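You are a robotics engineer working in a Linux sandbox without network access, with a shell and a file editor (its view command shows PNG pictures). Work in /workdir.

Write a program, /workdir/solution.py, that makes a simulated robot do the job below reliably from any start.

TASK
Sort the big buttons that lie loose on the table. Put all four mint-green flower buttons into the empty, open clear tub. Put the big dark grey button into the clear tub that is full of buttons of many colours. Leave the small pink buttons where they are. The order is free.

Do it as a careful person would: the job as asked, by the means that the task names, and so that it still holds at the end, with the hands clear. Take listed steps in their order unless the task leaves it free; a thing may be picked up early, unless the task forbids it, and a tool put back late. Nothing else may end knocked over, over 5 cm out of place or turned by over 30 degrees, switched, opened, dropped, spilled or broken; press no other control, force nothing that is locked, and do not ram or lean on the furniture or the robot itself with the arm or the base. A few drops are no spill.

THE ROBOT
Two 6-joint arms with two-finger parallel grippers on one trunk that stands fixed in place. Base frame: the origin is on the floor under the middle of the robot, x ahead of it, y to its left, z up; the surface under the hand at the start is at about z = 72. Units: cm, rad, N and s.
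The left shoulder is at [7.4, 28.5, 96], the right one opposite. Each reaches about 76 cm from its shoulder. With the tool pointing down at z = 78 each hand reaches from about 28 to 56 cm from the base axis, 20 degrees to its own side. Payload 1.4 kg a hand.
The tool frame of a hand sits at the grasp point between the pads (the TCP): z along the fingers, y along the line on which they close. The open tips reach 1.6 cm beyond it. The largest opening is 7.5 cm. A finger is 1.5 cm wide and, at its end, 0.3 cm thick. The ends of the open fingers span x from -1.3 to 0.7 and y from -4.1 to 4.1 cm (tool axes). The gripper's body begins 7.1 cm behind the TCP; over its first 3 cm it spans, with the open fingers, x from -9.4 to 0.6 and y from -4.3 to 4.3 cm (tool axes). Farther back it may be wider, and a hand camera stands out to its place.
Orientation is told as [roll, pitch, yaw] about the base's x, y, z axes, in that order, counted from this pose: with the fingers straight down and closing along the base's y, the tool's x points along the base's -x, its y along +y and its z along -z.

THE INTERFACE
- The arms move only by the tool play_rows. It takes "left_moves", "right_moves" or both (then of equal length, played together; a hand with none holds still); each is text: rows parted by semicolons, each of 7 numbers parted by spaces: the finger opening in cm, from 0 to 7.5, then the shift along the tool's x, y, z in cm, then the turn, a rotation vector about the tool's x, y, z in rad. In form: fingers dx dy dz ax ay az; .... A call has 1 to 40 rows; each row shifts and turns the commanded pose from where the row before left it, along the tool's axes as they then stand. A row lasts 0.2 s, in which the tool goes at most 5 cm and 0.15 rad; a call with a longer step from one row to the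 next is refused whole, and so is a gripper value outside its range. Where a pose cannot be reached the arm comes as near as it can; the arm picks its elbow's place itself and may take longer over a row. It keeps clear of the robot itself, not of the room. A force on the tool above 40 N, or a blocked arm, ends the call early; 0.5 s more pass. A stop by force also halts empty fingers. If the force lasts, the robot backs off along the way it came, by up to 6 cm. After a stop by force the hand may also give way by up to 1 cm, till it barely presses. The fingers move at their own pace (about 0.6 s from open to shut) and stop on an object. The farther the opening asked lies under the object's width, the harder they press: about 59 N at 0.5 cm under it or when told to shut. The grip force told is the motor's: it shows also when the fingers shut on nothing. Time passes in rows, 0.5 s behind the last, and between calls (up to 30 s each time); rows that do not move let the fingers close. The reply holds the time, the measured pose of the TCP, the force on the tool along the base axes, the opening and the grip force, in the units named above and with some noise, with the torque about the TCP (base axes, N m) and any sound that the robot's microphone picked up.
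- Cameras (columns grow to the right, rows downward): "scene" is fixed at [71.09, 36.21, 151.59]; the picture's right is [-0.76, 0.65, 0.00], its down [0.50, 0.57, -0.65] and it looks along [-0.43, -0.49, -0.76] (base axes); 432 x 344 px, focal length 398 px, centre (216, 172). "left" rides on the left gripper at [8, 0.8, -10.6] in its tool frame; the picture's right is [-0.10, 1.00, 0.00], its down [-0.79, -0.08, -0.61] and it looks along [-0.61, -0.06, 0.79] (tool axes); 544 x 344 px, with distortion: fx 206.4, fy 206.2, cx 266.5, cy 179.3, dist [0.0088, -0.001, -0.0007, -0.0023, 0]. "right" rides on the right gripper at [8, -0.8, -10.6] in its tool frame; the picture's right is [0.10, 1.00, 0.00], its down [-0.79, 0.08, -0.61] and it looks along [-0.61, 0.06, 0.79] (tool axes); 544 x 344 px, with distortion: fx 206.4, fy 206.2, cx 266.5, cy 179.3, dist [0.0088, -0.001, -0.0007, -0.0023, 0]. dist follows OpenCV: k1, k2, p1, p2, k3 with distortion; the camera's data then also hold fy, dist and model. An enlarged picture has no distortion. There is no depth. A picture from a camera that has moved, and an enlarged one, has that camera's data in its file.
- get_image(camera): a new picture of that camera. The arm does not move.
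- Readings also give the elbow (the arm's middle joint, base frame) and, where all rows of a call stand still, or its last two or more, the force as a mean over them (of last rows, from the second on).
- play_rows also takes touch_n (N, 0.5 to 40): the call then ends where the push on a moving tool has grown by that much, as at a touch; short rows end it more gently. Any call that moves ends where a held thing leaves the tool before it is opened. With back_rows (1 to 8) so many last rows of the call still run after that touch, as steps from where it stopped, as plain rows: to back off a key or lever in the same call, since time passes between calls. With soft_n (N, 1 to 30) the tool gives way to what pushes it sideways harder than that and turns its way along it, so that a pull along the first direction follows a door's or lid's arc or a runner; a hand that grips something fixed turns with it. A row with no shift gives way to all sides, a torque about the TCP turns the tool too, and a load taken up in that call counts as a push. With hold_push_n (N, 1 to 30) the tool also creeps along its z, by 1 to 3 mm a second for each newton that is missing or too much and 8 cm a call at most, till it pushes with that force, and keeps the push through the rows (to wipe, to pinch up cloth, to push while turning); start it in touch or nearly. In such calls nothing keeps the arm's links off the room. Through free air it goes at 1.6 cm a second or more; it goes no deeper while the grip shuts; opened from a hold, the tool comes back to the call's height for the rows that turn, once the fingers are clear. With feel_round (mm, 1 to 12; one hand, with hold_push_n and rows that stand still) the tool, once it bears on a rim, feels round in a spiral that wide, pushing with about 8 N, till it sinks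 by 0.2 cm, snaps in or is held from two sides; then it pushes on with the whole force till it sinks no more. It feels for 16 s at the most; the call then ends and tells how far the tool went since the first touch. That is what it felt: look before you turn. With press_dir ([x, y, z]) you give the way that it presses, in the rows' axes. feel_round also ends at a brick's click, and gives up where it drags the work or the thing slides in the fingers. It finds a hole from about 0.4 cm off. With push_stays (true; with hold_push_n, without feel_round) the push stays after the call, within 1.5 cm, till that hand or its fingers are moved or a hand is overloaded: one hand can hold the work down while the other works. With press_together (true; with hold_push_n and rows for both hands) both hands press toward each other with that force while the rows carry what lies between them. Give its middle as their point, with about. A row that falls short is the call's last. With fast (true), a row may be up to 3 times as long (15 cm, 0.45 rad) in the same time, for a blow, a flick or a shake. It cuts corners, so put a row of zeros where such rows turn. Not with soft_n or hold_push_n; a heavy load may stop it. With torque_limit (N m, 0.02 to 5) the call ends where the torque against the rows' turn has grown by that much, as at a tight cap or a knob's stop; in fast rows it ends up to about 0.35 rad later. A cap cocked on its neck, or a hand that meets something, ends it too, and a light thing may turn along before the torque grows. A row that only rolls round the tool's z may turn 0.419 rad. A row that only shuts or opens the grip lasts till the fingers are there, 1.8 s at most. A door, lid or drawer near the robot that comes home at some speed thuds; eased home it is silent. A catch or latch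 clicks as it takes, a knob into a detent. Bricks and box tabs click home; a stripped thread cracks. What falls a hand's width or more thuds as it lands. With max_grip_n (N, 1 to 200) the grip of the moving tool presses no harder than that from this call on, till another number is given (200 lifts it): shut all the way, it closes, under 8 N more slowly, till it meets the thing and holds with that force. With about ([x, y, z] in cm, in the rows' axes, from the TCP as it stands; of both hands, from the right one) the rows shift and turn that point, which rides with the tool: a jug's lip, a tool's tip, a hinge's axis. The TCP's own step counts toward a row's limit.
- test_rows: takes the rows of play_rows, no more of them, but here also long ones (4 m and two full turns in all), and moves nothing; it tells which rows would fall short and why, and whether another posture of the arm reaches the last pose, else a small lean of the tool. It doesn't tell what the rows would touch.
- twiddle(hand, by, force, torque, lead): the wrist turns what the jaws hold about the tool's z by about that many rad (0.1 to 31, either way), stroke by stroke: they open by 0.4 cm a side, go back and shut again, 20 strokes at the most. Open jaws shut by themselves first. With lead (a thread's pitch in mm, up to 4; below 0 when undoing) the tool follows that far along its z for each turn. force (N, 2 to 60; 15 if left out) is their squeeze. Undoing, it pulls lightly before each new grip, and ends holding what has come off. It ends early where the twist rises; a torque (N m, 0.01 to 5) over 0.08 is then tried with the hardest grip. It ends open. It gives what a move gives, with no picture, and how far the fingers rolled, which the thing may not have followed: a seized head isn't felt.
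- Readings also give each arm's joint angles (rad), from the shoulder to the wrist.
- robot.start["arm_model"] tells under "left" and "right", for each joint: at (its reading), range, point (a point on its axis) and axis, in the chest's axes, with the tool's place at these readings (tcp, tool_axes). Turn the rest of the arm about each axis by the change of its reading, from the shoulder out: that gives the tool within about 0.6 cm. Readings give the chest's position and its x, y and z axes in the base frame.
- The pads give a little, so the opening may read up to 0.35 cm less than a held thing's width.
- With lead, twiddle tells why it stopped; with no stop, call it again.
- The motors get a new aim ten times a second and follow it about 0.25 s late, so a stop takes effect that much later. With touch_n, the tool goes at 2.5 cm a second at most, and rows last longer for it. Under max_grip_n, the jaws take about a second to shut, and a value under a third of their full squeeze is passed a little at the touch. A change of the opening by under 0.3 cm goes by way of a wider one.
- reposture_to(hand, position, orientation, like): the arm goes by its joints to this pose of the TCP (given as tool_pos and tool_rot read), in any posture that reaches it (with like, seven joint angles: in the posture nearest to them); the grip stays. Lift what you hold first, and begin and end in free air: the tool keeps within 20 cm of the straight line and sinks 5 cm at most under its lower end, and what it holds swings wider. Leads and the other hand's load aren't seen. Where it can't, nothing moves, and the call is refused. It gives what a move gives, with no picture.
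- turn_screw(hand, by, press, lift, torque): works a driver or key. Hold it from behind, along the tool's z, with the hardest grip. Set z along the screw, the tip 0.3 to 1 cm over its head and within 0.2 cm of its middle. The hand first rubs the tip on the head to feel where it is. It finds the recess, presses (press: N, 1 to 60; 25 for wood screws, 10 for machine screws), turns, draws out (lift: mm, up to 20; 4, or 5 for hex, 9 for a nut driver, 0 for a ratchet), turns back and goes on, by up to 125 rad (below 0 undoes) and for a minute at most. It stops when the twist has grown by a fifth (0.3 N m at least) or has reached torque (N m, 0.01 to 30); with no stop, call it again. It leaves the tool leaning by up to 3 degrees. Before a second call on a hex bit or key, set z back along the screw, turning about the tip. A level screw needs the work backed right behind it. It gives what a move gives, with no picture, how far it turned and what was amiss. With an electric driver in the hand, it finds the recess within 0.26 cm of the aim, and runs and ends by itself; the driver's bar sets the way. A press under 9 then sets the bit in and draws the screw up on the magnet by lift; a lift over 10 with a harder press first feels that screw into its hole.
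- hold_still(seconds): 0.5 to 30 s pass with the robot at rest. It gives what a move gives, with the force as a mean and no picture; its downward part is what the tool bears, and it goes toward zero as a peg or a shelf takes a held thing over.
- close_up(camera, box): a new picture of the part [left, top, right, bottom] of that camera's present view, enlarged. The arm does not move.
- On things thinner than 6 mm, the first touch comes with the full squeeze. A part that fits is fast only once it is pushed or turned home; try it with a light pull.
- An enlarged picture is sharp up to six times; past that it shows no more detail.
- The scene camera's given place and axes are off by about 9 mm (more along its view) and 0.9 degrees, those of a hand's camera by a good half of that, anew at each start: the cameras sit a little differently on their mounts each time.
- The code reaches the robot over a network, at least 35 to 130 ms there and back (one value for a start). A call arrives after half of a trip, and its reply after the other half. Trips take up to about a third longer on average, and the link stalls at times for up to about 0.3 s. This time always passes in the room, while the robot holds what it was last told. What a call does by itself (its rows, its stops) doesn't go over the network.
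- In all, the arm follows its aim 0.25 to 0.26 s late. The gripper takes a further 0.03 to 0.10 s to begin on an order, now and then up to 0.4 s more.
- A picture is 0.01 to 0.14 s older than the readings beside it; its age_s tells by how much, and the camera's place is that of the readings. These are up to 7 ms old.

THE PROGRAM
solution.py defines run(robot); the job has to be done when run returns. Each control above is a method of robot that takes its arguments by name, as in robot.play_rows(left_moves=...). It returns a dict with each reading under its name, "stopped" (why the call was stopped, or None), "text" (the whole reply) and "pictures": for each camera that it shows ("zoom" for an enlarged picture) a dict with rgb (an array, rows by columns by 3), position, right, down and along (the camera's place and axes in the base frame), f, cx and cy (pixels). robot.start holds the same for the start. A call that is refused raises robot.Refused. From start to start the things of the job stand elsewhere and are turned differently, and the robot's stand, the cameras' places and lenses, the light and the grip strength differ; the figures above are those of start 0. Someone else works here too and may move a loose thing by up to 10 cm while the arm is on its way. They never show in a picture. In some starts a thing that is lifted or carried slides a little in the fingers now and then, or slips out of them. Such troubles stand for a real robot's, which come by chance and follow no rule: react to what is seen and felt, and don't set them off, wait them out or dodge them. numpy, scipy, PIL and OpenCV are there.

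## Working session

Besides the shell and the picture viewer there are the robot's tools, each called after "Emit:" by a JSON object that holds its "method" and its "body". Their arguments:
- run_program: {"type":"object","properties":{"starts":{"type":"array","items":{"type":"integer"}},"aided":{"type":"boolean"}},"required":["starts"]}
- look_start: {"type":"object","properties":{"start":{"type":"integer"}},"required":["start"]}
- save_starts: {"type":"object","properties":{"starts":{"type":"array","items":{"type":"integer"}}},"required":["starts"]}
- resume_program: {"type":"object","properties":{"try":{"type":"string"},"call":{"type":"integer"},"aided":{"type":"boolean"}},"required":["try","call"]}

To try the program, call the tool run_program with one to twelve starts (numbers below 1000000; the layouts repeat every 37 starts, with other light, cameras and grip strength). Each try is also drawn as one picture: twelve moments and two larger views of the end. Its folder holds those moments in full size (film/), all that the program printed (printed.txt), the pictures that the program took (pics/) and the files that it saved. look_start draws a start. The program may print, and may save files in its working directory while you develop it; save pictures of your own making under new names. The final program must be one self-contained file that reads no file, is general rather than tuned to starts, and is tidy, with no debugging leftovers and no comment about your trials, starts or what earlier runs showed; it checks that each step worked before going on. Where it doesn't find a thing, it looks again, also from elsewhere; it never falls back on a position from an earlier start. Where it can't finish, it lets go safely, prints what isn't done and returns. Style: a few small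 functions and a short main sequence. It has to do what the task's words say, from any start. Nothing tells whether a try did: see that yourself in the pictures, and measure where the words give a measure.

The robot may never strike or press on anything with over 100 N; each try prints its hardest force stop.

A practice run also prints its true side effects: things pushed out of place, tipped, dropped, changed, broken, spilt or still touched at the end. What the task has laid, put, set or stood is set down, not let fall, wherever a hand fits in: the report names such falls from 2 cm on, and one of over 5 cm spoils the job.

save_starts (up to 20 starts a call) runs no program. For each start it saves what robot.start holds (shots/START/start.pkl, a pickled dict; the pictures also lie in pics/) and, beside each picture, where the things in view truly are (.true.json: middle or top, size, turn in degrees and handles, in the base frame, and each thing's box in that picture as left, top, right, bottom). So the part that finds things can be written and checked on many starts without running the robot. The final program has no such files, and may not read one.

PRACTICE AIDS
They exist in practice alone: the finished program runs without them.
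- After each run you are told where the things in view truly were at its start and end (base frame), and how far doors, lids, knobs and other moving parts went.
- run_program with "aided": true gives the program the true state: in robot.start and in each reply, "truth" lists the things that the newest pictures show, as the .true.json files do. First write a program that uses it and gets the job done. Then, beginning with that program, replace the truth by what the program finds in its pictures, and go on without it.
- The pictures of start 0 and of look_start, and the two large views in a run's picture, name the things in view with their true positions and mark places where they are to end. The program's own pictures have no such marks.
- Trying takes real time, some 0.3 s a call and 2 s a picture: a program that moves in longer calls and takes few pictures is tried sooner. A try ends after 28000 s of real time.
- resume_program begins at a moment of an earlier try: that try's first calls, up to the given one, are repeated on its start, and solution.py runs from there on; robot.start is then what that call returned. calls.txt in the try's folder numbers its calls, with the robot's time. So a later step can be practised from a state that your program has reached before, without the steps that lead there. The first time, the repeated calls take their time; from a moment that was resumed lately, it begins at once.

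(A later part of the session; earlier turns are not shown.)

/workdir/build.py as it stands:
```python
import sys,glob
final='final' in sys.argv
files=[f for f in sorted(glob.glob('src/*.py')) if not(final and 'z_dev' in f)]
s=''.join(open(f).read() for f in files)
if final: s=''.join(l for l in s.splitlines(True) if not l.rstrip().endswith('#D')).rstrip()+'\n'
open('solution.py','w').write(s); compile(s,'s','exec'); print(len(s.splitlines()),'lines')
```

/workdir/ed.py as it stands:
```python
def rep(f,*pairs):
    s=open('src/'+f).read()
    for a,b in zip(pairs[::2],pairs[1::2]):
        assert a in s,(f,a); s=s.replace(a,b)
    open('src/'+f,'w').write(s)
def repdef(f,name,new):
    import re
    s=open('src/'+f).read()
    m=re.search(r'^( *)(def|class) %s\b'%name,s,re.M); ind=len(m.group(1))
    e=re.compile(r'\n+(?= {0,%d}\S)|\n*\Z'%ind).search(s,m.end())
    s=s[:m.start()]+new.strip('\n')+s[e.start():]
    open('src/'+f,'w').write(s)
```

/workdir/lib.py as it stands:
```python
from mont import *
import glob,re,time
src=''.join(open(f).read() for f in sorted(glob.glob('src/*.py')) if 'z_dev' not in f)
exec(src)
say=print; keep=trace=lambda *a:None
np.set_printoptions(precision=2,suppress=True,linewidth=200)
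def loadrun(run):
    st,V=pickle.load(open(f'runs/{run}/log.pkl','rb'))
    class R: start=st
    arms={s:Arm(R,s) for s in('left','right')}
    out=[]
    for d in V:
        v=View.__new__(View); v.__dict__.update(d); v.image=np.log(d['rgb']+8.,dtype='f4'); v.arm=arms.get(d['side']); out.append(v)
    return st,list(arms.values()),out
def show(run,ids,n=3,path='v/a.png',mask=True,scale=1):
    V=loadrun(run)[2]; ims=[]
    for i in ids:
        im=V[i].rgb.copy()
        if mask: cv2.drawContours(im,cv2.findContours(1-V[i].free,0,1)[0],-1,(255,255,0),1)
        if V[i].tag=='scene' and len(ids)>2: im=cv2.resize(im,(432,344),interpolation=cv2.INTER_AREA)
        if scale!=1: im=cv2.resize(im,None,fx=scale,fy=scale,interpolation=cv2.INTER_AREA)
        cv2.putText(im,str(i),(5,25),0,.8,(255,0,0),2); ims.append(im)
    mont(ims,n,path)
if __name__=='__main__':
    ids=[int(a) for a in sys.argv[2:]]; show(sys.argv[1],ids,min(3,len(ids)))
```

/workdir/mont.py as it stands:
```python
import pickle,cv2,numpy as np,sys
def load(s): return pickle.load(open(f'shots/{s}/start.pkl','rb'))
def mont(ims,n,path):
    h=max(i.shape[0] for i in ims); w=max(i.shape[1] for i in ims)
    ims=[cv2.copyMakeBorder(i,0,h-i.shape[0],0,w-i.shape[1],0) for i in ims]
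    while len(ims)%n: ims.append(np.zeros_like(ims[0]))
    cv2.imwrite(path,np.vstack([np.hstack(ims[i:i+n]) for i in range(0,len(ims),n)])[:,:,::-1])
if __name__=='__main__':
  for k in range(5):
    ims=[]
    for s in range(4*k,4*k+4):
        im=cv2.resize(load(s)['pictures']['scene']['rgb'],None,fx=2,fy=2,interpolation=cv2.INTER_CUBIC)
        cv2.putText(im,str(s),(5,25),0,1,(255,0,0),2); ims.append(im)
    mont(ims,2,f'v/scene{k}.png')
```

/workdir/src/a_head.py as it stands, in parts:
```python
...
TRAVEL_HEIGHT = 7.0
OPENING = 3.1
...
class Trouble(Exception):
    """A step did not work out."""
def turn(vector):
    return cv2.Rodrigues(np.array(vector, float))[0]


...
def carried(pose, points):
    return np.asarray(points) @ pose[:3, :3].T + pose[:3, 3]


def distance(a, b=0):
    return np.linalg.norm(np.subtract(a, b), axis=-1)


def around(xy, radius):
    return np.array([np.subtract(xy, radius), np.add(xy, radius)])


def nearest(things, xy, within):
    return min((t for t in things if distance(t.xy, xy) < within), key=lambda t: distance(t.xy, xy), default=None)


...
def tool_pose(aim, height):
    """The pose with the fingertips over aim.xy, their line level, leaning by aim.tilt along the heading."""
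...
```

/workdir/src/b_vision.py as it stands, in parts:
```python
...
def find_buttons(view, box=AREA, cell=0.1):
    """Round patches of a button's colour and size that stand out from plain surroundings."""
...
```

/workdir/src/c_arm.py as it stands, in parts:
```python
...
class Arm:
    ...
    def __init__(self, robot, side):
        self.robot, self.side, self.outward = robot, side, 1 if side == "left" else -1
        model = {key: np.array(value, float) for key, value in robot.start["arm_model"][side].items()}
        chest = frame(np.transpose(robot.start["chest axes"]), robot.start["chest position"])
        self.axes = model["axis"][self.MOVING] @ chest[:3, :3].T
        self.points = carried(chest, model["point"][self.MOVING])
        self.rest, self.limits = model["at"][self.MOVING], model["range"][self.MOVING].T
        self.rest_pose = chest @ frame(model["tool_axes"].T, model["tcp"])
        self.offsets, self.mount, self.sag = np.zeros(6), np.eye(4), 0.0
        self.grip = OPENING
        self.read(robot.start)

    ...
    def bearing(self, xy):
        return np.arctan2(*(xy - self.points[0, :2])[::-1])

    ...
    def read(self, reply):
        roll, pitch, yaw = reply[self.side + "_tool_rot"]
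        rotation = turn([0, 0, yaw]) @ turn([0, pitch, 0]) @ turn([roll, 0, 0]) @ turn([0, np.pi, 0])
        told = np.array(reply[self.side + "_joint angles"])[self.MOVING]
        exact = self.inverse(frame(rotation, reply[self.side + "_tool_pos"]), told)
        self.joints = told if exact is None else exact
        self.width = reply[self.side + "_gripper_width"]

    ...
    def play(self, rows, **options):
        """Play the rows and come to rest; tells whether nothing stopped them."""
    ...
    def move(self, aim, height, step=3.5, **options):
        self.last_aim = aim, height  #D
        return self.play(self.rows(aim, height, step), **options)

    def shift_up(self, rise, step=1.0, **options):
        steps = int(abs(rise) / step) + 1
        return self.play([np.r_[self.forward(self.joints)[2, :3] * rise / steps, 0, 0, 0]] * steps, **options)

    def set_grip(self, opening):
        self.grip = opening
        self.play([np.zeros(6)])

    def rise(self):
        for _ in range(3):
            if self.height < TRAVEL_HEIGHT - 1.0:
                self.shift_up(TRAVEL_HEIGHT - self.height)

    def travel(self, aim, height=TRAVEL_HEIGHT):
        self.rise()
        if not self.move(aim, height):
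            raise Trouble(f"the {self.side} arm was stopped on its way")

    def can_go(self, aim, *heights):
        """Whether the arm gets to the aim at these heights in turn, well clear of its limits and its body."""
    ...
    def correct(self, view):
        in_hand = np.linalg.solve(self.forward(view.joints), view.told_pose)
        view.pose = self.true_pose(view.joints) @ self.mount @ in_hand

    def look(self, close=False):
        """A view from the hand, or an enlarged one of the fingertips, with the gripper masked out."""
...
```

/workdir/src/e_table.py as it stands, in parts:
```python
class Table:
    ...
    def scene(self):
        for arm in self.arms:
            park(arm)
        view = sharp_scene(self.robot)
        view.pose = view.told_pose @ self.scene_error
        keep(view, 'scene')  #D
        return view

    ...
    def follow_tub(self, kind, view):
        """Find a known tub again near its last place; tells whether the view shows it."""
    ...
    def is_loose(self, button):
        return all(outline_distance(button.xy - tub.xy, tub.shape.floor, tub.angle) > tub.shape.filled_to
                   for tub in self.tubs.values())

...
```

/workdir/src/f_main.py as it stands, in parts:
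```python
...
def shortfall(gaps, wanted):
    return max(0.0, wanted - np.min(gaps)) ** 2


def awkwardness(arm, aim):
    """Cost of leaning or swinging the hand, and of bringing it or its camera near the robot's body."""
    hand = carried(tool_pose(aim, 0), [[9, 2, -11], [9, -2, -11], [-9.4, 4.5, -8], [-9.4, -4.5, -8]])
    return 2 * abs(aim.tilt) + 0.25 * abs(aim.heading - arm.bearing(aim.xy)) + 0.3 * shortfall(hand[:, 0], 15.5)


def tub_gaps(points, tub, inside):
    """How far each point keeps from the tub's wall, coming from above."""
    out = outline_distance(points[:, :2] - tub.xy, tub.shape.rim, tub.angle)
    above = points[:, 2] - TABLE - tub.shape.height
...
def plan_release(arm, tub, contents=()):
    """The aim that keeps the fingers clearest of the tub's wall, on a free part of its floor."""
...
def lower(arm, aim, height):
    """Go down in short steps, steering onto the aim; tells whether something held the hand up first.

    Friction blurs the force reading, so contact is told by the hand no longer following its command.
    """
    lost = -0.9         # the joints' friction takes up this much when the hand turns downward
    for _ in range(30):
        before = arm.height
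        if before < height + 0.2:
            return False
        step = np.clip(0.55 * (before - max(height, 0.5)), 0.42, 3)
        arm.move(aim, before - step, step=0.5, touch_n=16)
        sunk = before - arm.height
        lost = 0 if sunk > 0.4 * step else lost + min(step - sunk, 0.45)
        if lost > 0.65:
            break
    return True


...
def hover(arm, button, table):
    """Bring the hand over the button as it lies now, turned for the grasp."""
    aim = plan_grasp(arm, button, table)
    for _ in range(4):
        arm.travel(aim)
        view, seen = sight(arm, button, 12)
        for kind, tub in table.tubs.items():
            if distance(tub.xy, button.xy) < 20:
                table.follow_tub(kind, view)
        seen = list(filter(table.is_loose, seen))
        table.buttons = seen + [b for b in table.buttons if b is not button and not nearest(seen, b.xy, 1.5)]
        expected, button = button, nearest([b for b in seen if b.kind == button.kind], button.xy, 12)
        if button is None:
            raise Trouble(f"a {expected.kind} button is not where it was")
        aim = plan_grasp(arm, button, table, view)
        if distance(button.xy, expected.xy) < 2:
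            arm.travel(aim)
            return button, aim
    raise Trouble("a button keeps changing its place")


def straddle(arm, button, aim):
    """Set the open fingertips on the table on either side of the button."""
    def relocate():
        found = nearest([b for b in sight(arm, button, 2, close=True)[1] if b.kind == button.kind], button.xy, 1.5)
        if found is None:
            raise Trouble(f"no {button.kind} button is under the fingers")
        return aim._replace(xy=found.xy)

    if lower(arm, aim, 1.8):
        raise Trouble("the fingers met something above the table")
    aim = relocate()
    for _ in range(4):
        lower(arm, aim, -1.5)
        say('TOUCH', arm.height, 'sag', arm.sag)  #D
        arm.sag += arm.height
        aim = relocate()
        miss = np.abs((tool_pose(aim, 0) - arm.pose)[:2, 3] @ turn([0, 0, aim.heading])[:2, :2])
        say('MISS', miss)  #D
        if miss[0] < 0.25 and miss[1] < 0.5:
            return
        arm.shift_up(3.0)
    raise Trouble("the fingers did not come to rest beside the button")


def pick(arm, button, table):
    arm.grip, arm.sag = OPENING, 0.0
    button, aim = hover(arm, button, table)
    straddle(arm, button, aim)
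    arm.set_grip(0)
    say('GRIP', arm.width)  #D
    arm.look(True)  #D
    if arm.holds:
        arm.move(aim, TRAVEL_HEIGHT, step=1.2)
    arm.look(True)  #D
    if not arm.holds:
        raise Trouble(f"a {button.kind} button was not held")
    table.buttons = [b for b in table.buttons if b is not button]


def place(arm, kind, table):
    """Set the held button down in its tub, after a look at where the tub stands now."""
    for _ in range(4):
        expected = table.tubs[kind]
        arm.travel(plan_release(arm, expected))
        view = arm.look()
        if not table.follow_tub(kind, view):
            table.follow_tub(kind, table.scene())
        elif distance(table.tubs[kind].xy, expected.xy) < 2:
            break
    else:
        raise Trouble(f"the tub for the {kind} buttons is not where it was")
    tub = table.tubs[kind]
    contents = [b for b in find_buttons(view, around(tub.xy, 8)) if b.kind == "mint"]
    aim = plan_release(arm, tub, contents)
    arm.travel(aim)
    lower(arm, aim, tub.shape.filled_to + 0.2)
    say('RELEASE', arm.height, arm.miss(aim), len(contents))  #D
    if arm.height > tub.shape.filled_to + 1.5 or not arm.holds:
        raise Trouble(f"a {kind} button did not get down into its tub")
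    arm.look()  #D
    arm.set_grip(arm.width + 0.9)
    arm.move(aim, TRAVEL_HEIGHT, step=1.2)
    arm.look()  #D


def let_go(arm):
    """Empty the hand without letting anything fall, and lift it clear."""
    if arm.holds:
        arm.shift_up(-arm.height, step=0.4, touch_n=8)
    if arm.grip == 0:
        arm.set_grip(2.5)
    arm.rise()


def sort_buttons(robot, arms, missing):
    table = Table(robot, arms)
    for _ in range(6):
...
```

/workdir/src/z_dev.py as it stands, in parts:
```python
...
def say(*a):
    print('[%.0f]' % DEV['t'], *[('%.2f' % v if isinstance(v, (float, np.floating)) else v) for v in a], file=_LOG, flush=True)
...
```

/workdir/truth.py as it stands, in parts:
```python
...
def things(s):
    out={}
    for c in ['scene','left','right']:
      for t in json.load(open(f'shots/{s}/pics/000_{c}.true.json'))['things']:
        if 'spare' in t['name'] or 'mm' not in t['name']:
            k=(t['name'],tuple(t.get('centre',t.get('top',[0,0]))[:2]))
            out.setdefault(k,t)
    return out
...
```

```bash
cd /workdir && cat > e1.py <<'EOF'
from ed import *
rep('c_arm.py','''            raise Trouble(f"the {self.side} arm was stopped on its way")
''','''            raise Trouble(f"the {self.side} arm was stopped on its way")
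        self.play(np.zeros((8, 6)))     # the soft links settle later than the readings do
''',
'''        self.grip = opening
        self.play([np.zeros(6)])
''','''        self.grip = opening
        if not any(self.play([np.zeros(6)]) for _ in range(3)):
            raise Trouble(f"the {self.side} fingers are blocked")
''')
repdef('f_main.py','awkwardness','''
def awkwardness(arm, aim):
    """Cost of leaning or swinging the hand, of stretching the arm and of coming near the robot's body."""
    pose = tool_pose(aim, 0)
    hand = carried(pose, [[9, 2, -11], [9, -2, -11], [-9.4, 4.5, -8], [-9.4, -4.5, -8]])
    stretch = distance(carried(pose, [0, 0, -24]), arm.points[1])
    return (2 * abs(aim.tilt) + 0.25 * abs(aim.heading - arm.bearing(aim.xy))
            + 0.3 * shortfall(hand[:, 0], 15.5) + 0.06 * shortfall(46, stretch))
''')
rep('f_main.py','''        if lost > 0.65:
            break
''','''        if lost > 0.65:
            arm.shift_up(lost - 0.35)
            break
''')
repdef('f_main.py','sight','''
def sight(view, button, within, cell=0.1):
    seen = find_buttons(view, around(button.xy, within + 4), cell)
    say('sight', button.xy, [(b.kind, b.xy - button.xy, round(b.area, 2)) for b in seen if distance(b.xy, button.xy) < within])  #D
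    return seen
''')
rep('f_main.py','''        view, seen = sight(arm, button, 12)
''','''        view = arm.look()
        seen = sight(view, button, 12)
''')
repdef('f_main.py','straddle','''
def straddle(arm, button, aim):
    """Set the open fingertips on the table on either side of the button."""
    def aim_by(*views):
        for view in views:
            arm.correct(view)
            found = nearest([b for b in sight(view, button, 2, 0.05) if b.kind == button.kind], button.xy, 1.5)
            if found:
                return aim._replace(xy=found.xy)
        raise Trouble(f"no {button.kind} button is under the fingers")

    if lower(arm, aim, 2.0):
        raise Trouble("the fingers met something above the table")
    from_above = arm.look(close=True)
    aim = aim_by(from_above)
    for _ in range(4):
        lower(arm, aim, -1.5)
        say('TOUCH', arm.height, 'sag', arm.sag)  #D
        arm.sag += arm.height
        aim = aim_by(arm.look(close=True), from_above)      # down here the fingers' shadow may hide the button
        miss = np.abs((tool_pose(aim, 0) - arm.pose)[:2, 3] @ turn([0, 0, aim.heading])[:2, :2])
        say('MISS', miss)  #D
        if miss[0] < 0.25 and miss[1] < 0.5:
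            return aim
        arm.shift_up(3.0)
    raise Trouble("the fingers did not come to rest beside the button")
''')
repdef('f_main.py','pick','''
def pick(arm, button, table):
    arm.grip, arm.sag = OPENING, 0.0
    button, aim = hover(arm, button, table)
    arm.picked_at = straddle(arm, button, aim)
    arm.set_grip(0)
    say('GRIP', arm.width)  #D
    if arm.holds:
        arm.move(arm.picked_at, TRAVEL_HEIGHT, step=1.2)
    if not arm.holds:
        raise Trouble(f"a {button.kind} button was not held")
    table.buttons = [b for b in table.buttons if b is not button]


def check_tub(arm, kind, table):
    """Look where the tub stands now, with the scene camera if the hand's does not show it."""
    view = arm.look()
    if not table.follow_tub(kind, view) and not table.follow_tub(kind, table.scene()):
        raise Trouble(f"the tub for the {kind} buttons is not where it was")
    return view
''')
repdef('f_main.py','place','''
def place(arm, kind, table):
    """Set the held button down in its tub."""
    for _ in range(4):
        expected = table.tubs[kind]
        arm.travel(plan_release(arm, expected))
        view = check_tub(arm, kind, table)
        tub = table.tubs[kind]
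        if distance(tub.xy, expected.xy) < 2:
            break
    contents = [b for b in find_buttons(view, around(tub.xy, 8)) if b.kind == "mint"]
    aim = plan_release(arm, tub, contents)
    arm.travel(aim)
    lower(arm, aim, tub.shape.filled_to + 0.2)
    say('RELEASE', arm.height, arm.miss(aim), len(contents))  #D
    if arm.height > tub.shape.filled_to + 1.5 or not arm.holds:
        raise Trouble(f"a {kind} button did not get down into its tub")
    arm.set_grip(arm.width + 0.9)
    arm.move(aim, TRAVEL_HEIGHT, step=1.2)
    check_tub(arm, kind, table)
    if table.is_loose(aim):
        raise Trouble(f"a {kind} button was set down beside its tub")
''')
repdef('f_main.py','let_go','''
def let_go(arm):
    """Set a held button back where it lay, and lift the open hand clear."""
    if arm.holds:
        arm.rise()
        arm.move(arm.picked_at, TRAVEL_HEIGHT)
        lower(arm, arm.picked_at, 0.3)
    if arm.grip == 0:
        arm.set_grip(2.5)
    arm.rise()
''')
rep('c_arm.py','''        self.grip = OPENING
''','''        self.grip, self.picked_at = OPENING, None
''')
EOF
python3 e1.py && python3 build.py; cat truth.py | head -20; python3 - <<'EOF'
import sys; sys.path.insert(0,'/workdir')
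from truth import *
import numpy as np
for s in range(26):
    T=things(s)
    T=T if isinstance(T,list) else list(T.values())
    print(s,[round(float(np.hypot(t['middle'][0]-6,t['middle'][1]+30))) for t in T if 'spare flower' in t['name']],end=' ')
EOF
```

```text
830 lines
import json,pickle,numpy as np
def things(s):
    out={}
    for c in ['scene','left','right']:
      for t in json.load(open(f'shots/{s}/pics/000_{c}.true.json'))['things']:
        if 'spare' in t['name'] or 'mm' not in t['name']:
            k=(t['name'],tuple(t.get('centre',t.get('top',[0,0]))[:2]))
            out.setdefault(k,t)
    return out
if __name__=='__main__':
  for s in range(26):
    d=pickle.load(open(f'shots/{s}/start.pkl','rb'))
    T=things(s)
    g=lambda n:[k[1] for k in T if k[0]==n]
    print(s,'F',g('18 mm spare flower button'),'G',g('18 mm spare button'),'S',g('sorting tub'),'M',g('mixed button tub'), [ (k,T[k]) for k in T if k[0] not in('18 mm spare flower button','18 mm spare button','sorting tub','mixed button tub') or 'size' not in T[k]])
  for s in range(26):
    d=pickle.load(open(f'shots/{s}/start.pkl','rb'))
    print(s,d['left_tool_pos'],d['right_tool_pos'],d['pictures']['scene']['position'],d['pictures']['scene']['f'], set(t['foot_top_z'][0] for t in things(s).values() if 'foot_top_z' in t))Traceback (most recent call last):
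  File "<stdin>", line 7, in <module>
KeyError: 'middle'
```

Emit:
{"method": "run_program", "body": {"starts": [1,6,8,14,15,16,17,18]}}

```text
start 1: the program ran to its end; ended at 371 s after 262 calls; force stops 0; side effects: none; picture: runs/010_start1/film.png
truly, at the start (base frame, cm): 18 mm spare flower button middle [23.4, -9.7, 72.2], turned -151.0 degrees; sorting tub middle [26.0, -30.6, 74.0], turned -57.0 degrees; 18 mm spare flower button middle [25.3, -16.5, 72.2], turned -97.0 degrees; 18 mm spare flower button middle [26.4, -20.8, 72.2], turned -129.0 degrees; 18 mm spare flower button middle [38.6, -16.0, 72.2], turned 114.0 degrees; 18 mm spare button middle [43.7, 31.7, 72.2], turned 16.0 degrees; mixed button tub top [35.1, 19.1, 72.2], turned -43.0 degrees; 15 mm domed button middle [33.1, 13.3, 72.5], turned 24.0 degrees; 10 mm button middle [31.7, 14.5, 72.6], turned -109.0 degrees; 12.5 mm flower button middle [30.8, 15.3, 72.6], turned -14.0 degrees; 15 mm button middle [32.9, 15.1, 72.8], turned 98.0 degrees; 15 mm domed button middle [33.8, 14.4, 72.7], turned 134.0 degrees; 12.5 mm flower button middle [29.2, 16.7, 72.7], turned 38.0 degrees; 12.5 mm flower button middle [35.0, 14.3, 72.8], turned 102.0 degrees; 12.5 mm domed button middle [30.5, 16.5, 72.5], turned -142.0 degrees; 15 mm flower button middle [29.9, 18.0, 73.1], turned -6.0 degrees
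truly, at the end (base frame, cm): 18 mm spare flower button middle [25.6, -31.0, 72.4], turned 170.0 degrees; sorting tub middle [26.4, -30.4, 74.0], turned -55.0 degrees; 18 mm spare flower button middle [25.3, -29.3, 72.4], turned 157.0 degrees; 18 mm spare flower button middle [27.4, -28.9, 72.4], turned 86.0 degrees; 18 mm spare flower button middle [24.1, -31.5, 72.4], turned -36.0 degrees; 18 mm spare button middle [33.7, 20.3, 73.4], turned -28.0 degrees; mixed button tub top [35.1, 19.1, 72.2], turned -43.0 degrees; 10 mm button middle [36.8, 25.3, 72.6], turned -140.0 degrees; 12.5 mm flower button middle [36.5, 24.8, 72.7], turned -43.0 degrees; 12.5 mm button middle [35.7, 23.8, 72.9], turned 28.0 degrees; shirt button tub lid middle [53.0, -44.0, 75.9], turned -82.0 degrees; 12.5 mm flower button middle [35.9, 24.5, 72.4], turned 96.0 degrees; 15 mm flower button middle [34.9, 23.2, 72.7], turned -12.0 degrees; 15 mm flower button middle [33.8, 22.2, 73.0], turned 56.0 degrees; 12.5 mm flower button middle [37.0, 23.9, 72.4], turned -76.0 degrees; 12.5 mm flower button middle [33.1, 21.2, 72.8], turned 113.0 degrees
All big buttons are sorted.

start 6: the program ran to its end; ended at 390 s after 254 calls; force stops 0; side effects: none; picture: runs/010_start6/film.png
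truly, at the start (base frame, cm): 18 mm spare flower button middle [50.9, -14.9, 72.2], turned -142.0 degrees; sorting tub middle [45.7, -25.6, 74.0], turned -7.0 degrees; 18 mm spare flower button middle [31.5, 6.7, 72.2], turned -70.0 degrees; 18 mm spare flower button middle [36.3, -3.3, 72.2], turned 17.0 degrees; 18 mm spare flower button middle [50.8, -38.0, 72.2], turned 109.0 degrees; 18 mm spare button middle [33.8, 29.7, 72.2], turned -157.0 degrees; mixed button tub top [49.7, -0.1, 72.2], turned -4.0 degrees; 12.5 mm button middle [47.2, 4.0, 72.9], turned 66.0 degrees; 15 mm flower button middle [47.0, 3.0, 72.7], turned 27.0 degrees; 15 mm flower button middle [46.8, 1.5, 73.0], turned 95.0 degrees; 12.5 mm button middle [47.9, 2.4, 72.9], turned 65.0 degrees; 15 mm domed button middle [48.5, 4.3, 72.7], turned 99.0 degrees; 12.5 mm domed button middle [49.0, 5.8, 72.6], turned 145.0 degrees; 12.5 mm button middle [49.4, 4.4, 72.9], turned -2.0 degrees; 15 mm button middle [46.6, -1.2, 72.8], turned -169.0 degrees; 15 mm flower button middle [48.4, 1.1, 73.0], turned -122.0 degrees
truly, at the end (base frame, cm): 18 mm spare flower button middle [45.8, -27.0, 72.4], turned -163.0 degrees; sorting tub middle [45.7, -25.6, 74.0], turned -8.0 degrees; 18 mm spare flower button middle [44.7, -25.1, 72.4], turned -173.0 degrees; 18 mm spare flower button middle [44.4, -27.0, 72.6], turned -97.0 degrees; 18 mm spare flower button middle [43.4, -26.4, 72.6], turned -171.0 degrees; 18 mm spare button middle [48.1, 0.8, 73.3], turned 105.0 degrees; mixed button tub top [49.7, -0.1, 72.2], turned -4.0 degrees; thread spool middle [52.0, -71.0, 74.1], turned -90.0 degrees
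truly, parts that move: scale tare button slides from 0 (shut) to 2 (open) mm: -0 at the start, -0 to -0 on the way, -0 at the end
All big buttons are sorted.

start 8: the program ran to its end; ended at 383 s after 263 calls; force stops 0; side effects: none; picture: runs/010_start8/film.png
truly, at the start (base frame, cm): 18 mm spare flower button middle [29.4, -0.5, 72.2], turned 144.0 degrees; sorting tub middle [25.5, -26.4, 74.0], turned -149.0 degrees; 18 mm spare flower button middle [29.7, -8.2, 72.2], turned -73.0 degrees; 18 mm spare flower button middle [32.8, -10.5, 72.2], turned -99.0 degrees; 18 mm spare flower button middle [37.4, -11.5, 72.2], turned -79.0 degrees; 18 mm spare button middle [22.8, 22.4, 72.2], turned -123.0 degrees; mixed button tub top [35.6, 23.1, 72.2], turned 17.0 degrees; 15 mm flower button middle [33.9, 18.0, 73.1], turned 54.0 degrees; 12.5 mm flower button middle [34.7, 16.8, 72.7], turned 98.0 degrees; 15 mm flower button middle [34.1, 18.0, 72.8], turned 99.0 degrees; 12.5 mm button middle [34.6, 19.2, 72.7], turned 25.0 degrees; 12.5 mm domed button middle [35.6, 17.8, 72.5], turned -82.0 degrees; 12.5 mm domed button middle [35.8, 19.0, 72.8], turned -116.0 degrees; 12.5 mm flower button middle [36.7, 17.4, 72.6], turned 46.0 degrees; 15 mm flower button middle [33.4, 20.1, 72.7], turned 60.0 degrees; 10 mm button middle [34.7, 20.3, 72.8], turned -14.0 degrees
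truly, at the end (base frame, cm): 18 mm spare flower button middle [25.9, -27.0, 72.4], turned 1.0 degrees; sorting tub middle [25.5, -26.4, 74.0], turned -149.0 degrees; 18 mm spare flower button middle [24.6, -25.3, 72.9], turned 139.0 degrees; 18 mm spare button middle [34.0, 22.7, 73.4], turned -31.0 degrees; mixed button tub top [35.6, 23.1, 72.2], turned 17.0 degrees; 10 mm button middle [31.1, 27.7, 72.6], turned -79.0 degrees; 12.5 mm domed button middle [32.8, 28.3, 72.6], turned 167.0 degrees; 12.5 mm flower button middle [31.3, 27.2, 72.7], turned 17.0 degrees; 15 mm domed button middle [33.6, 28.1, 72.6], turned -166.0 degrees; 12.5 mm button middle [34.9, 28.8, 72.4], turned -148.0 degrees; 12.5 mm button middle [33.7, 27.2, 72.9], turned 19.0 degrees; 12.5 mm flower button middle [32.4, 27.2, 72.4], turned -16.0 degrees; 15 mm flower button middle [34.9, 28.1, 72.8], turned -42.0 degrees; 15 mm button middle [36.2, 29.2, 72.7], turned -173.0 degrees; 12.5 mm button middle [31.8, 26.0, 72.9], turned 88.0 degrees; 12.5 mm flower button middle [31.3, 26.5, 72.4], turned 156.0 degrees
All big buttons are sorted.

start 14: the program ran to its end; ended at 420 s after 259 calls; force stops 0; side effects: none; picture: runs/010_start14/film.png
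truly, at the start (base frame, cm): 18 mm spare flower button middle [42.4, -4.7, 72.2], turned -53.0 degrees; sorting tub middle [51.1, -16.9, 74.0], turned -147.0 degrees; 18 mm spare flower button middle [31.8, 3.1, 72.2], turned 130.0 degrees; 18 mm spare flower button middle [22.7, -15.3, 72.2], turned -178.0 degrees; 18 mm spare flower button middle [46.1, -34.0, 72.2], turned 152.0 degrees; 18 mm spare button middle [49.0, 19.2, 72.2], turned -167.0 degrees; mixed button tub top [36.2, 20.2, 72.2], turned -162.0 degrees; 15 mm flower button middle [34.0, 17.3, 73.0], turned -131.0 degrees; 15 mm button middle [34.8, 15.0, 72.7], turned 109.0 degrees; 12.5 mm domed button middle [35.8, 15.7, 73.0], turned 14.0 degrees; 15 mm button middle [35.7, 14.1, 72.7], turned 8.0 degrees; 12.5 mm domed button middle [35.4, 16.3, 72.8], turned -16.0 degrees; 12.5 mm domed button middle [33.5, 19.5, 73.2], turned 130.0 degrees; 15 mm flower button middle [36.9, 15.2, 72.8], turned 139.0 degrees; 15 mm flower button middle [35.2, 16.5, 72.5], turned -46.0 degrees; mixed button tub middle [36.2, 20.2, 74.3], turned -162.0 degrees
truly, at the end (base frame, cm): 18 mm spare flower button middle [50.5, -15.4, 72.4], turned 144.0 degrees; sorting tub middle [51.4, -16.9, 74.0], turned -147.0 degrees; 18 mm spare flower button middle [52.1, -17.1, 72.4], turned 158.0 degrees; 18 mm spare flower button middle [51.6, -18.8, 72.4], turned 128.0 degrees; 18 mm spare flower button middle [50.3, -17.1, 72.4], turned 92.0 degrees; 18 mm spare button middle [36.5, 20.0, 73.3], turned 108.0 degrees; mixed button tub top [36.2, 20.2, 72.2], turned -162.0 degrees; 15 mm domed button middle [32.1, 24.8, 72.5], turned -95.0 degrees; 10 mm button middle [33.8, 25.4, 72.6], turned 132.0 degrees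; 12.5 mm flower button middle [35.0, 25.8, 72.6], turned -133.0 degrees; 15 mm button middle [33.8, 24.1, 72.8], turned -21.0 degrees; 15 mm flower button middle [32.3, 23.8, 72.4], turned 12.0 degrees; 15 mm domed button middle [32.7, 23.6, 72.7], turned 15.0 degrees; 12.5 mm flower button middle [37.0, 26.5, 72.7], turned -81.0 degrees; 12.5 mm button middle [33.9, 24.6, 72.4], turned 150.0 degrees; 12.5 mm flower button middle [35.1, 24.9, 72.4], turned -33.0 degrees
All big buttons are sorted.

start 15: the program ran to its end; ended at 399 s after 266 calls; force stops 0; side effects: none; picture: runs/010_start15/film.png
truly, at the start (base frame, cm): 18 mm spare flower button middle [59.2, -10.9, 72.2], turned 124.0 degrees; sorting tub middle [44.5, -17.6, 74.0], turned 27.0 degrees; 18 mm spare flower button middle [53.5, -3.2, 72.2], turned -47.0 degrees; 18 mm spare flower button middle [32.1, -14.7, 72.2], turned 129.0 degrees; 18 mm spare flower button middle [37.0, -28.0, 72.2], turned 70.0 degrees; 18 mm spare button middle [44.0, 24.8, 72.2], turned -108.0 degrees; mixed button tub top [42.4, 7.7, 72.2], turned 71.0 degrees; 10 mm button middle [36.0, 6.8, 72.6], turned -26.0 degrees; 12.5 mm button middle [38.0, 8.6, 72.9], turned 73.0 degrees; 12.5 mm flower button middle [36.6, 6.7, 72.7], turned 70.0 degrees; 12.5 mm domed button middle [36.5, 8.5, 72.6], turned -140.0 degrees; 12.5 mm button middle [37.8, 6.4, 72.9], turned 141.0 degrees; 15 mm flower button middle [38.0, 10.1, 72.8], turned 11.0 degrees; 15 mm domed button middle [37.2, 9.1, 72.6], turned -113.0 degrees; 15 mm domed button middle [37.8, 7.7, 72.7], turned 174.0 degrees; 12.5 mm flower button middle [37.2, 7.5, 72.4], turned 37.0 degrees
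truly, at the end (base frame, cm): sorting tub middle [44.5, -17.6, 74.0], turned 27.0 degrees; 18 mm spare flower button middle [43.9, -18.7, 72.4], turned -63.0 degrees; 18 mm spare flower button middle [42.8, -16.1, 72.7], turned -19.0 degrees; 18 mm spare flower button middle [42.9, -15.7, 73.0], turned -9.0 degrees; 18 mm spare button middle [41.9, 7.7, 73.3], turned -55.0 degrees; mixed button tub top [42.4, 7.7, 72.2], turned 71.0 degrees
All big buttons are sorted.

start 16: the program ran to its end; ended at 494 s after 329 calls; force stops 0; side effects: none; picture: runs/010_start16/film.png
truly, at the start (base frame, cm): 18 mm spare flower button middle [30.2, -6.7, 72.2], turned 83.0 degrees; sorting tub middle [52.5, -14.6, 74.0], turned -136.0 degrees; 18 mm spare flower button middle [36.8, -9.7, 72.2], turned 34.0 degrees; 18 mm spare flower button middle [39.6, -20.0, 72.2], turned -175.0 degrees; 18 mm spare flower button middle [32.2, -32.8, 72.2], turned 172.0 degrees; 18 mm spare button middle [50.8, 27.8, 72.2], turned -110.0 degrees; mixed button tub top [32.2, 6.1, 72.2], turned 117.0 degrees; mixed button tub middle [32.2, 6.1, 74.3], turned 117.0 degrees; 12.5 mm domed button middle [27.8, 5.8, 73.0], turned -67.0 degrees; 15 mm flower button middle [29.0, 7.9, 73.0], turned 148.0 degrees; 15 mm button middle [26.9, 6.7, 72.7], turned 28.0 degrees; 12.5 mm domed button middle [28.2, 6.3, 72.8], turned -97.0 degrees; 15 mm button middle [26.1, 5.6, 72.7], turned -73.0 degrees; 15 mm flower button middle [27.4, 4.6, 72.8], turned 58.0 degrees; 12.5 mm domed button middle [31.1, 8.6, 73.2], turned 49.0 degrees; 12.5 mm button middle [28.5, 3.5, 72.9], turned 119.0 degrees
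truly, at the end (base frame, cm): 18 mm spare flower button middle [51.0, -13.0, 72.4], turned -6.0 degrees; sorting tub middle [52.5, -14.6, 74.0], turned -136.0 degrees; 18 mm spare flower button middle [51.5, -14.2, 73.0], turned -102.0 degrees; 18 mm spare flower button middle [51.4, -14.7, 72.4], turned 56.0 degrees; 18 mm spare flower button middle [51.9, -14.6, 72.7], turned 154.0 degrees; 18 mm spare button middle [32.2, 7.9, 73.5], turned -97.0 degrees; mixed button tub top [32.2, 6.1, 72.2], turned 117.0 degrees; shirt button tub lid middle [58.0, -44.0, 75.9], turned -82.0 degrees; sorting tub lid middle [53.5, -32.5, 72.3], turned -6.0 degrees; shirt button tub middle [58.0, -44.0, 74.0], turned -82.0 degrees; empty zip bag middle [56.2, 57.4, 72.2], its own corners [[51.6, 59.0, 72.0], [52.7, 53.9, 72.1], [60.3, 55.6, 72.3], [59.2, 60.7, 72.3]], 100% lying open
truly, parts that move: scale tare button slides from 0 (shut) to 2 (open) mm: -0 at the start, -0 to -0 on the way, -0 at the end
To be tried again: no mint button is under the fingers.
All big buttons are sorted.

start 17: the program ran to its end; ended at 473 s after 338 calls; force stops 0; side effects: none; picture: runs/010_start17/film.png
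truly, at the start (base frame, cm): 18 mm spare flower button middle [36.5, -5.0, 72.2], turned 34.0 degrees; sorting tub middle [41.4, -18.5, 74.0], turned 132.0 degrees; 18 mm spare flower button middle [31.2, -14.5, 72.2], turned 47.0 degrees; 18 mm spare flower button middle [24.1, -2.9, 72.2], turned 160.0 degrees; 18 mm spare flower button middle [25.6, -39.7, 72.2], turned 148.0 degrees; 18 mm spare button middle [36.9, 29.6, 72.2], turned 92.0 degrees; mixed button tub top [24.8, 4.6, 72.2], turned -102.0 degrees; mixed button tub middle [24.8, 4.6, 74.3], turned -102.0 degrees; 15 mm flower button middle [26.2, 5.7, 73.0], turned 140.0 degrees; 15 mm flower button middle [26.8, 7.2, 73.0], turned -4.0 degrees; 15 mm button middle [25.0, 6.5, 73.0], turned -126.0 degrees; 12.5 mm button middle [23.8, 5.6, 73.1], turned 18.0 degrees; 12.5 mm button middle [27.6, 6.0, 72.9], turned -33.0 degrees; 12.5 mm flower button middle [27.3, 4.8, 72.9], turned -119.0 degrees; 12.5 mm button middle [29.2, 6.5, 72.9], turned -32.0 degrees; 12.5 mm flower button middle [25.6, 7.4, 72.8], turned 59.0 degrees
truly, at the end (base frame, cm): 18 mm spare flower button middle [40.4, -18.5, 72.4], turned -18.0 degrees; sorting tub middle [41.4, -18.5, 74.0], turned 132.0 degrees; 18 mm spare flower button middle [39.5, -19.9, 72.4], turned 11.0 degrees; 18 mm spare flower button middle [39.7, -19.0, 72.7], turned 158.0 degrees; 18 mm spare flower button middle [41.7, -18.2, 72.6], turned -152.0 degrees; 18 mm spare button middle [23.0, 6.7, 73.3], turned 74.0 degrees; mixed button tub top [24.8, 4.6, 72.2], turned -102.0 degrees; shirt button tub lid middle [53.0, -49.0, 75.9], turned -82.0 degrees; sorting tub lid middle [48.5, -37.5, 72.3], turned -6.0 degrees; shirt button tub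 middle [53.0, -49.0, 74.0], turned -82.0 degrees; empty zip bag middle [54.7, 45.8, 72.1], its own corners [[50.1, 43.9, 72.1], [54.4, 40.9, 72.1], [58.8, 47.3, 72.1], [54.6, 50.3, 72.4]], 100% lying open; scale tare button middle [48.7, -72.0, 73.9], slid to -0.0 (shut 0.0, open 0.2)
truly, parts that move: scale tare button slides from 0 (shut) to 2 (open) mm: -0 at the start, -0 to -0 on the way, -0 at the end
To be tried again: no mint button is under the fingers.
All big buttons are sorted.

start 18: the program ran to its end; ended at 481 s after 323 calls; force stops 0; side effects: none; picture: runs/010_start18/film.png
truly, at the start (base frame, cm): 18 mm spare flower button middle [38.6, -1.9, 72.2], turned 173.0 degrees; sorting tub middle [37.3, -18.2, 74.0], turned -157.0 degrees; 18 mm spare flower button middle [34.5, 10.0, 72.2], turned -6.0 degrees; 18 mm spare flower button middle [32.0, -7.4, 72.2], turned -78.0 degrees; 18 mm spare flower button middle [52.7, -17.5, 72.2], turned 47.0 degrees; 18 mm spare button middle [36.2, 15.8, 72.2], turned 87.0 degrees; mixed button tub top [48.0, 16.4, 72.2], turned 164.0 degrees; 15 mm button middle [44.0, 12.9, 72.7], turned 75.0 degrees; 15 mm button middle [44.2, 11.6, 72.7], turned -26.0 degrees; 15 mm flower button middle [44.6, 15.3, 73.0], turned -164.0 degrees; 12.5 mm domed button middle [45.2, 12.9, 73.0], turned -19.0 degrees; 15 mm flower button middle [45.9, 11.8, 72.8], turned 105.0 degrees; 12.5 mm domed button middle [45.4, 17.3, 73.2], turned 97.0 degrees; 15 mm domed button middle [45.5, 16.6, 73.0], turned -59.0 degrees; 15 mm flower button middle [46.0, 15.0, 72.7], turned -174.0 degrees; 12.5 mm flower button middle [46.9, 14.1, 72.8], turned 31.0 degrees
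truly, at the end (base frame, cm): 18 mm spare flower button middle [37.7, -17.8, 72.4], turned 95.0 degrees; sorting tub middle [37.7, -19.9, 74.0], turned -145.0 degrees; 18 mm spare flower button middle [34.9, -19.7, 72.4], turned -160.0 degrees; 18 mm spare flower button middle [37.2, -17.6, 72.7], turned -176.0 degrees; 18 mm spare flower button middle [38.0, -20.5, 72.4], turned 79.0 degrees; 18 mm spare button middle [46.9, 19.7, 73.3], turned 163.0 degrees; mixed button tub top [48.0, 16.4, 72.2], turned 164.0 degrees; 15 mm domed button middle [47.1, 22.5, 72.5], turned -128.0 degrees; 12.5 mm flower button middle [45.9, 20.7, 72.8], turned -51.0 degrees; 15 mm flower button middle [46.8, 21.5, 72.4], turned -22.0 degrees; 15 mm domed button middle [47.0, 21.2, 72.7], turned -19.0 degrees; 12.5 mm button middle [45.9, 20.0, 72.4], turned 73.0 degrees; 10 mm button middle [45.7, 18.7, 72.9], turned 118.0 degrees; 15 mm button middle [48.2, 21.0, 72.8], turned -55.0 degrees; 10 mm button middle [48.9, 22.0, 72.6], turned 98.0 degrees
truly, parts that move: scale tare button slides from 0 (shut) to 2 (open) mm: -0 at the start, -0 to -0 on the way, -0 at the end
To be tried again: no grey button is under the fingers.
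All big buttons are sorted.
```

```bash
cd /workdir && cat > fin.py <<'EOF'
from lib import *
ims=[]
for run in sorted(glob.glob('runs/%s_start*'%sys.argv[1]),key=lambda r:int(r.split('start')[1])):
    run=run[5:]; V=loadrun(run)[2]
    L=open(f'runs/{run}/dev.txt').read()
    print(run,'T',re.findall(r'TOUCH (\S+)',L),'G',re.findall(r'GRIP (\S+)',L),'R',re.findall(r'RELEASE (.*)',L),'votes',re.findall(r'button (?:mint|grey).* (\d+)\n',L),re.findall(r'rms (\S+)',L))
    v=[v for v in V if v.side=='right' and v.tag==False][-1]
    im=cv2.resize(v.rgb[50:220,170:370],None,fx=2,fy=2,interpolation=cv2.INTER_CUBIC); cv2.putText(im,run[4:],(5,25),0,.8,(255,0,0),2); ims.append(im)
mont(ims,4,'v/a.png')
EOF
python3 fin.py 010 | tr -d "'"
```

```text
010_start1 T [0.16, 0.03, 0.31, 0.23, 0.29, 0.35] G [1.63, 1.56, 1.60, 1.52, 1.56] R [1.25 0.10 0, 0.23 0.05 0, 0.26 0.07 1, 0.40 0.03 2, 0.43 0.04 3] votes [12, 8, 8, 8, 8] [0.33]
010_start6 T [-0.01, 0.04, 0.52, 0.27, 0.07] G [1.59, 1.56, 1.54, 1.54, 1.54] R [1.56 0.32 0, 0.39 0.14 0, -0.01 0.19 1, 0.42 0.05 3, 0.76 0.34 1] votes [12, 10, 10, 6, 6] [0.34]
010_start8 T [0.31, 0.19, 0.42, -0.01, 0.28, 0.20] G [1.65, 1.53, 1.53, 1.56, 1.53] R [1.68 0.07 0, 0.36 0.21 0, 0.10 0.03 1, 0.19 0.07 2, 0.70 0.18 1] votes [11, 11, 9, 9, 8] [0.32]
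010_start14 T [0.08, 0.25, 0.44, -0.01, -0.00] G [1.60, 1.55, 1.57, 1.55, 1.52] R [1.32 0.03 0, 0.32 0.37 0, 0.49 0.32 1, 0.34 0.15 3, 0.58 0.14 3] votes [12, 11, 9, 8, 6] [0.44]
010_start15 T [0.34, 0.79, 0.02, 0.72, -0.01, 0.32, 0.29] G [1.60, 1.52, 1.56, 1.56, 1.56] R [1.51 0.06 0, 0.22 0.03 1, 0.45 0.05 1, 0.59 0.03 1, 0.96 0.12 1] votes [12, 11, 9, 8, 7] [0.40]
010_start16 T [-0.41, -0.12, 0.01, -0.11, -0.08] G [1.60, 1.56, 1.52, 1.56, 1.52] R [1.58 0.02 0, 0.51 0.10 0, 0.56 0.08 1, 0.96 0.12 0, 0.96 0.04 0] votes [9, 8, 8, 7, 7, 11] [0.24]
010_start17 T [-0.12, 0.20, 0.03, 0.22, -0.07, -0.05] G [1.62, 1.52, 1.58, 1.52, 1.52] R [1.54 0.05 0, 0.44 0.23 0, 0.42 0.12 1, 0.98 0.13 1, 0.90 0.03 0] votes [10, 9, 7, 5, 5, 5] [0.35]
010_start18 T [0.15, 0.31, 0.09, 0.10, -0.12] G [1.56, 1.60, 1.56, 1.56, 1.60] R [0.08 0.01 0, 0.15 0.27 1, 0.70 0.61 0, 0.33 0.19 2, 1.53 0.12 0] votes [12, 11, 11, 11, 10, 8] [0.29]
```

View /workdir/v/a.png

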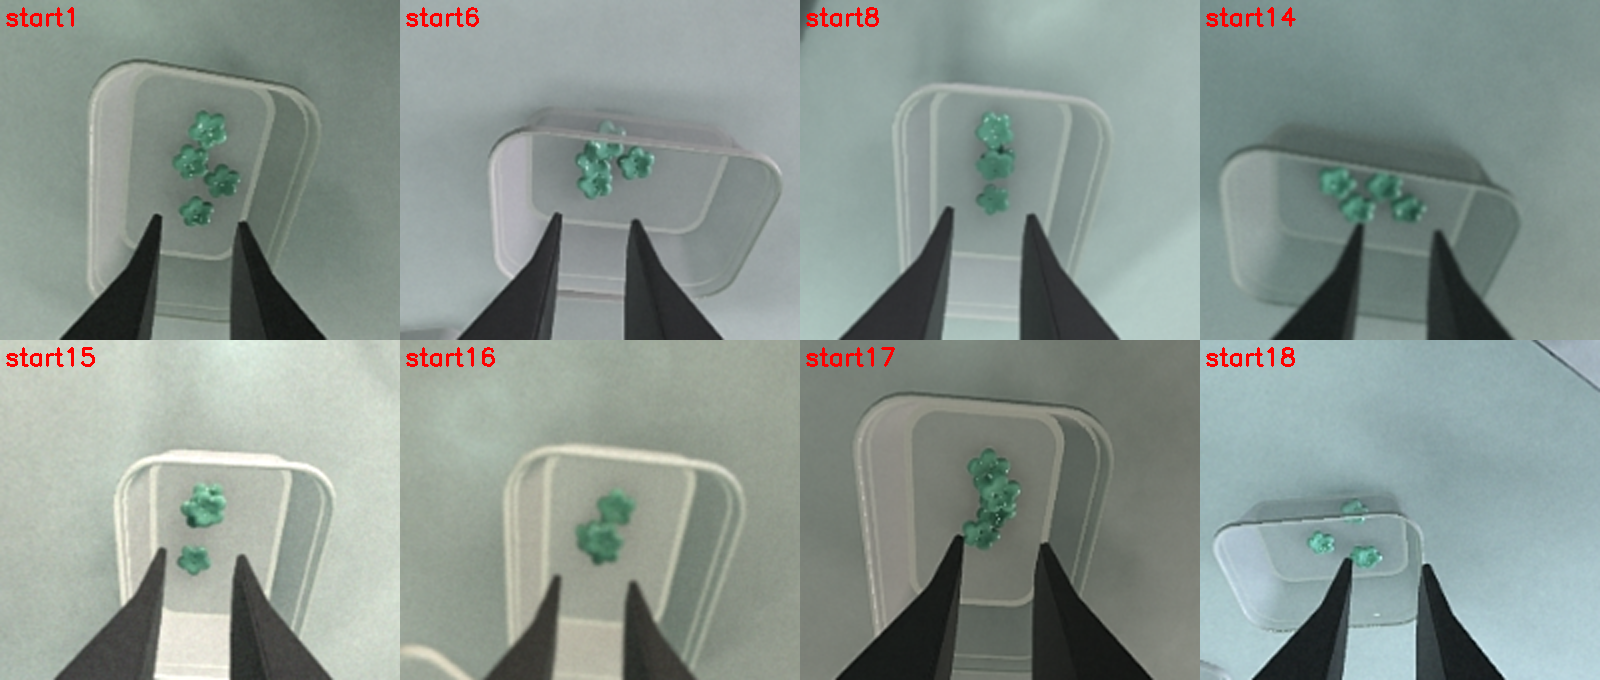

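```bash
cd /workdir && grep -E 'follow mint|release plan|RELEASE|grasp plan' runs/010_start18/dev.txt | sed 's/array//' | cut -c1-130 | sed -n 8,40p; grep -B14 -A8 'RELEASE 0.70' runs/010_start18/dev.txt | sed 's/{.touch_n.: 16}//' | cut -c1-130
```

```text
[175] release plan [-0.96  0.37] swing 0.00 tilt 0.30 cost 1.25 gap 1.24
[190] RELEASE 0.08 0.01 0
[193] follow mint [ 37.6 -18.2] [(([ 37.4, -18.2]), 1.9547687622336491, 0.6838344, 0.11756962)]
[193] grasp plan [34.6   9.77] swing 0.76 tilt 0 cost 0.28
[199] grasp plan [34.5   9.96] swing 0.76 tilt 0 cost 1.02
[219] release plan [-0.96  0.37] swing 0.00 tilt 0.30 cost 1.24 gap 1.24
[227] follow mint [ 37.4 -18.2] [(([ 37.4, -18.4]), 1.9547687622336491, 0.68487394, 0.11767843)]
[227] release plan [-1.92  0.74] swing 0.00 tilt 0.15 cost 1.61 gap 1.05
[239] RELEASE 0.15 0.27 1
[242] follow mint [ 37.4 -18.4] [(([ 37.2, -18.2]), 2.0245819323134224, 0.5970319, 0.14818633)]
[242] grasp plan [32.08 -7.51] swing 0.00 tilt 0 cost 0.00
[247] follow mint [ 37.2 -18.2] [(([ 37.4, -18.2]), 1.9547687622336491, 0.75544274, 0.16359898)]
[247] grasp plan [32.06 -7.5 ] swing 0.95 tilt 0 cost 0.90
[268] release plan [-0.96  0.37] swing 0.00 tilt 0.30 cost 1.24 gap 1.24
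[275] follow mint [ 37.4 -18.2] [(([ 37.4, -18.4]), 1.9547687622336491, 0.6712227, 0.15498075)]
[275] release plan [-0.96  0.37] swing 0.00 tilt 0.30 cost 1.28 gap 1.23
[290] RELEASE 0.70 0.61 0
[293] follow mint [ 37.4 -18.4] [(([ 37.8, -20. ]), 2.1642082724729685, 0.69231987, 0.13682012)]
[293] grasp plan [ 52.62 -17.56] swing -0.38 tilt 0 cost 0.10
[298] follow mint [ 37.8 -20. ] []
[298] grasp plan [ 53.07 -17.71] swing 1.33 tilt 0 cost 1.01
[321] release plan [-0.78  1.16] swing -1.33 tilt 0 cost 1.34 gap 1.10
[330] follow mint [ 37.8 -20. ] [(([ 38., -20.]), 2.1642082724729685, 0.60473317, 0.16808267)]
[330] release plan [ 0.39 -0.58] swing 1.90 tilt 0 cost 1.47 gap 1.10
[347] RELEASE 0.33 0.19 2
[350] follow mint [ 38. -20.] [(([ 37.6, -20. ]), 2.1642082724729685, 0.64616823, 0.20464972)]
[365] follow mint [ 37.6 -20. ] [(([ 37.8, -19.8]), 2.1642082724729685, 0.5721905, 0.21365893)]
[415] grasp plan [30.12 19.8 ] swing 0.00 tilt 0 cost 0.00
[427] grasp plan [30.18 19.95] swing -0.95 tilt 0 cost 1.25
[448] release plan [-1.43  0.46] swing 0.00 tilt 0 cost 0.12 gap 1.58
[455] release plan [-0.78  3.08] swing 0.00 tilt 0 cost 0.16 gap 1.58
[466] RELEASE 1.53 0.12 0
[273]     r 11 dz 0.05 h 7.25 err [-0.41  0.22] [-0.4 -0.2 -0.7] w 1.52 F [3.7, 1.5, -1.2]   
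[275]     r 9 dz 0.00 h 7.25 err [-0.4   0.23] [-0.4 -0.2 -0.6] w 1.52 F [3.6, 2.2, -1.7]   
[275]    view 34 False
[275] follow mint [ 37.4 -18.2] [(array([ 37.4, -18.4]), 1.9547687622336491, 0.6712227, 0.15498075)]
[275] release plan [-0.96  0.37] swing 0.00 tilt 0.30 cost 1.28 gap 1.23
[278]     r 2 dz 0.19 h 6.87 err [0.08 0.06] [-0.3 -0.1  0.1] w 1.52 F [3.5, 1.7, -1.6]   
[280]     r 9 dz 0.00 h 6.87 err [0.08 0.06] [-0.3 -0.1  0.1] w 1.52 F [2.7, 0.6, -0.8]   
[282]     r 8 dz 2.99 h 4.37 err [-0.44 -0.03] [-0.1 -1.2  0.1] w 1.52 F [-0.1, 0.5, 1.2]   
[284]     r 6 dz 1.98 h 2.05 err [ 0.07 -0.12] [0.3 0.2 0.3] w 1.52 F [-1.2, -1.0, 1.9]   
[285]     r 3 dz 0.93 h 1.10 err [-0.04 -0.05] [ 0.1 -0.1  0.1] w 1.52 F [-1.5, -1.4, 2.1]   
[286]     r 3 dz 0.48 h 0.79 err [-0.03 -0.07] [ 0.1 -0.1  0.1] w 1.52 F [-0.9, -0.8, 1.8]   
[288]     r 3 dz 0.49 h 0.74 err [-0.29 -0.  ] [ 0.  -0.5 -0.2] w 1.52 F [-1.7, -3.1, 6.9]   
[289]     r 3 dz 0.40 h 0.70 err [-0.55  0.01] [ 0.1 -1.1 -0.2] w 1.52 F [-2.1, -0.3, 9.6]   
[290]     r 2 dz -0.38 h 0.70 err [-0.61  0.03] [ 0.  -1.3 -0.2] w 1.52 F [-1.0, -0.4, 5.2]   
[290] RELEASE 0.70 0.61 0
[291]     r 2 dz 0.00 h 0.15 err [-0.09  0.07] [-0.1  0.  -0.1] w 2.44 F [0.4, -0.8, 1.2]   
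[293]     r 7 dz -6.49 h 6.00 err [ 0.67 -0.04] [-0.1  1.9  0.1] w 2.44 F [0.7, -0.4, -2.1]   
[293]    view 35 False
[293] follow mint [ 37.4 -18.4] [(array([ 37.8, -20. ]), 2.1642082724729685, 0.69231987, 0.13682012)]
[293] grasp plan [ 52.62 -17.56] swing -0.38 tilt 0 cost 0.10
[296]     r 9 dz 2.16 h 8.31 err [-0.29  0.26] [-0.3 -1.3 -0.6] w 3.12 F [-2.7, -0.7, 1.3]   
[298]     r 9 dz 0.00 h 8.30 err [-0.29  0.26] [-0.3 -1.3 -0.6] w 3.12 F [-2.0, -0.5, 1.1]   
[298]    view 36 False
```

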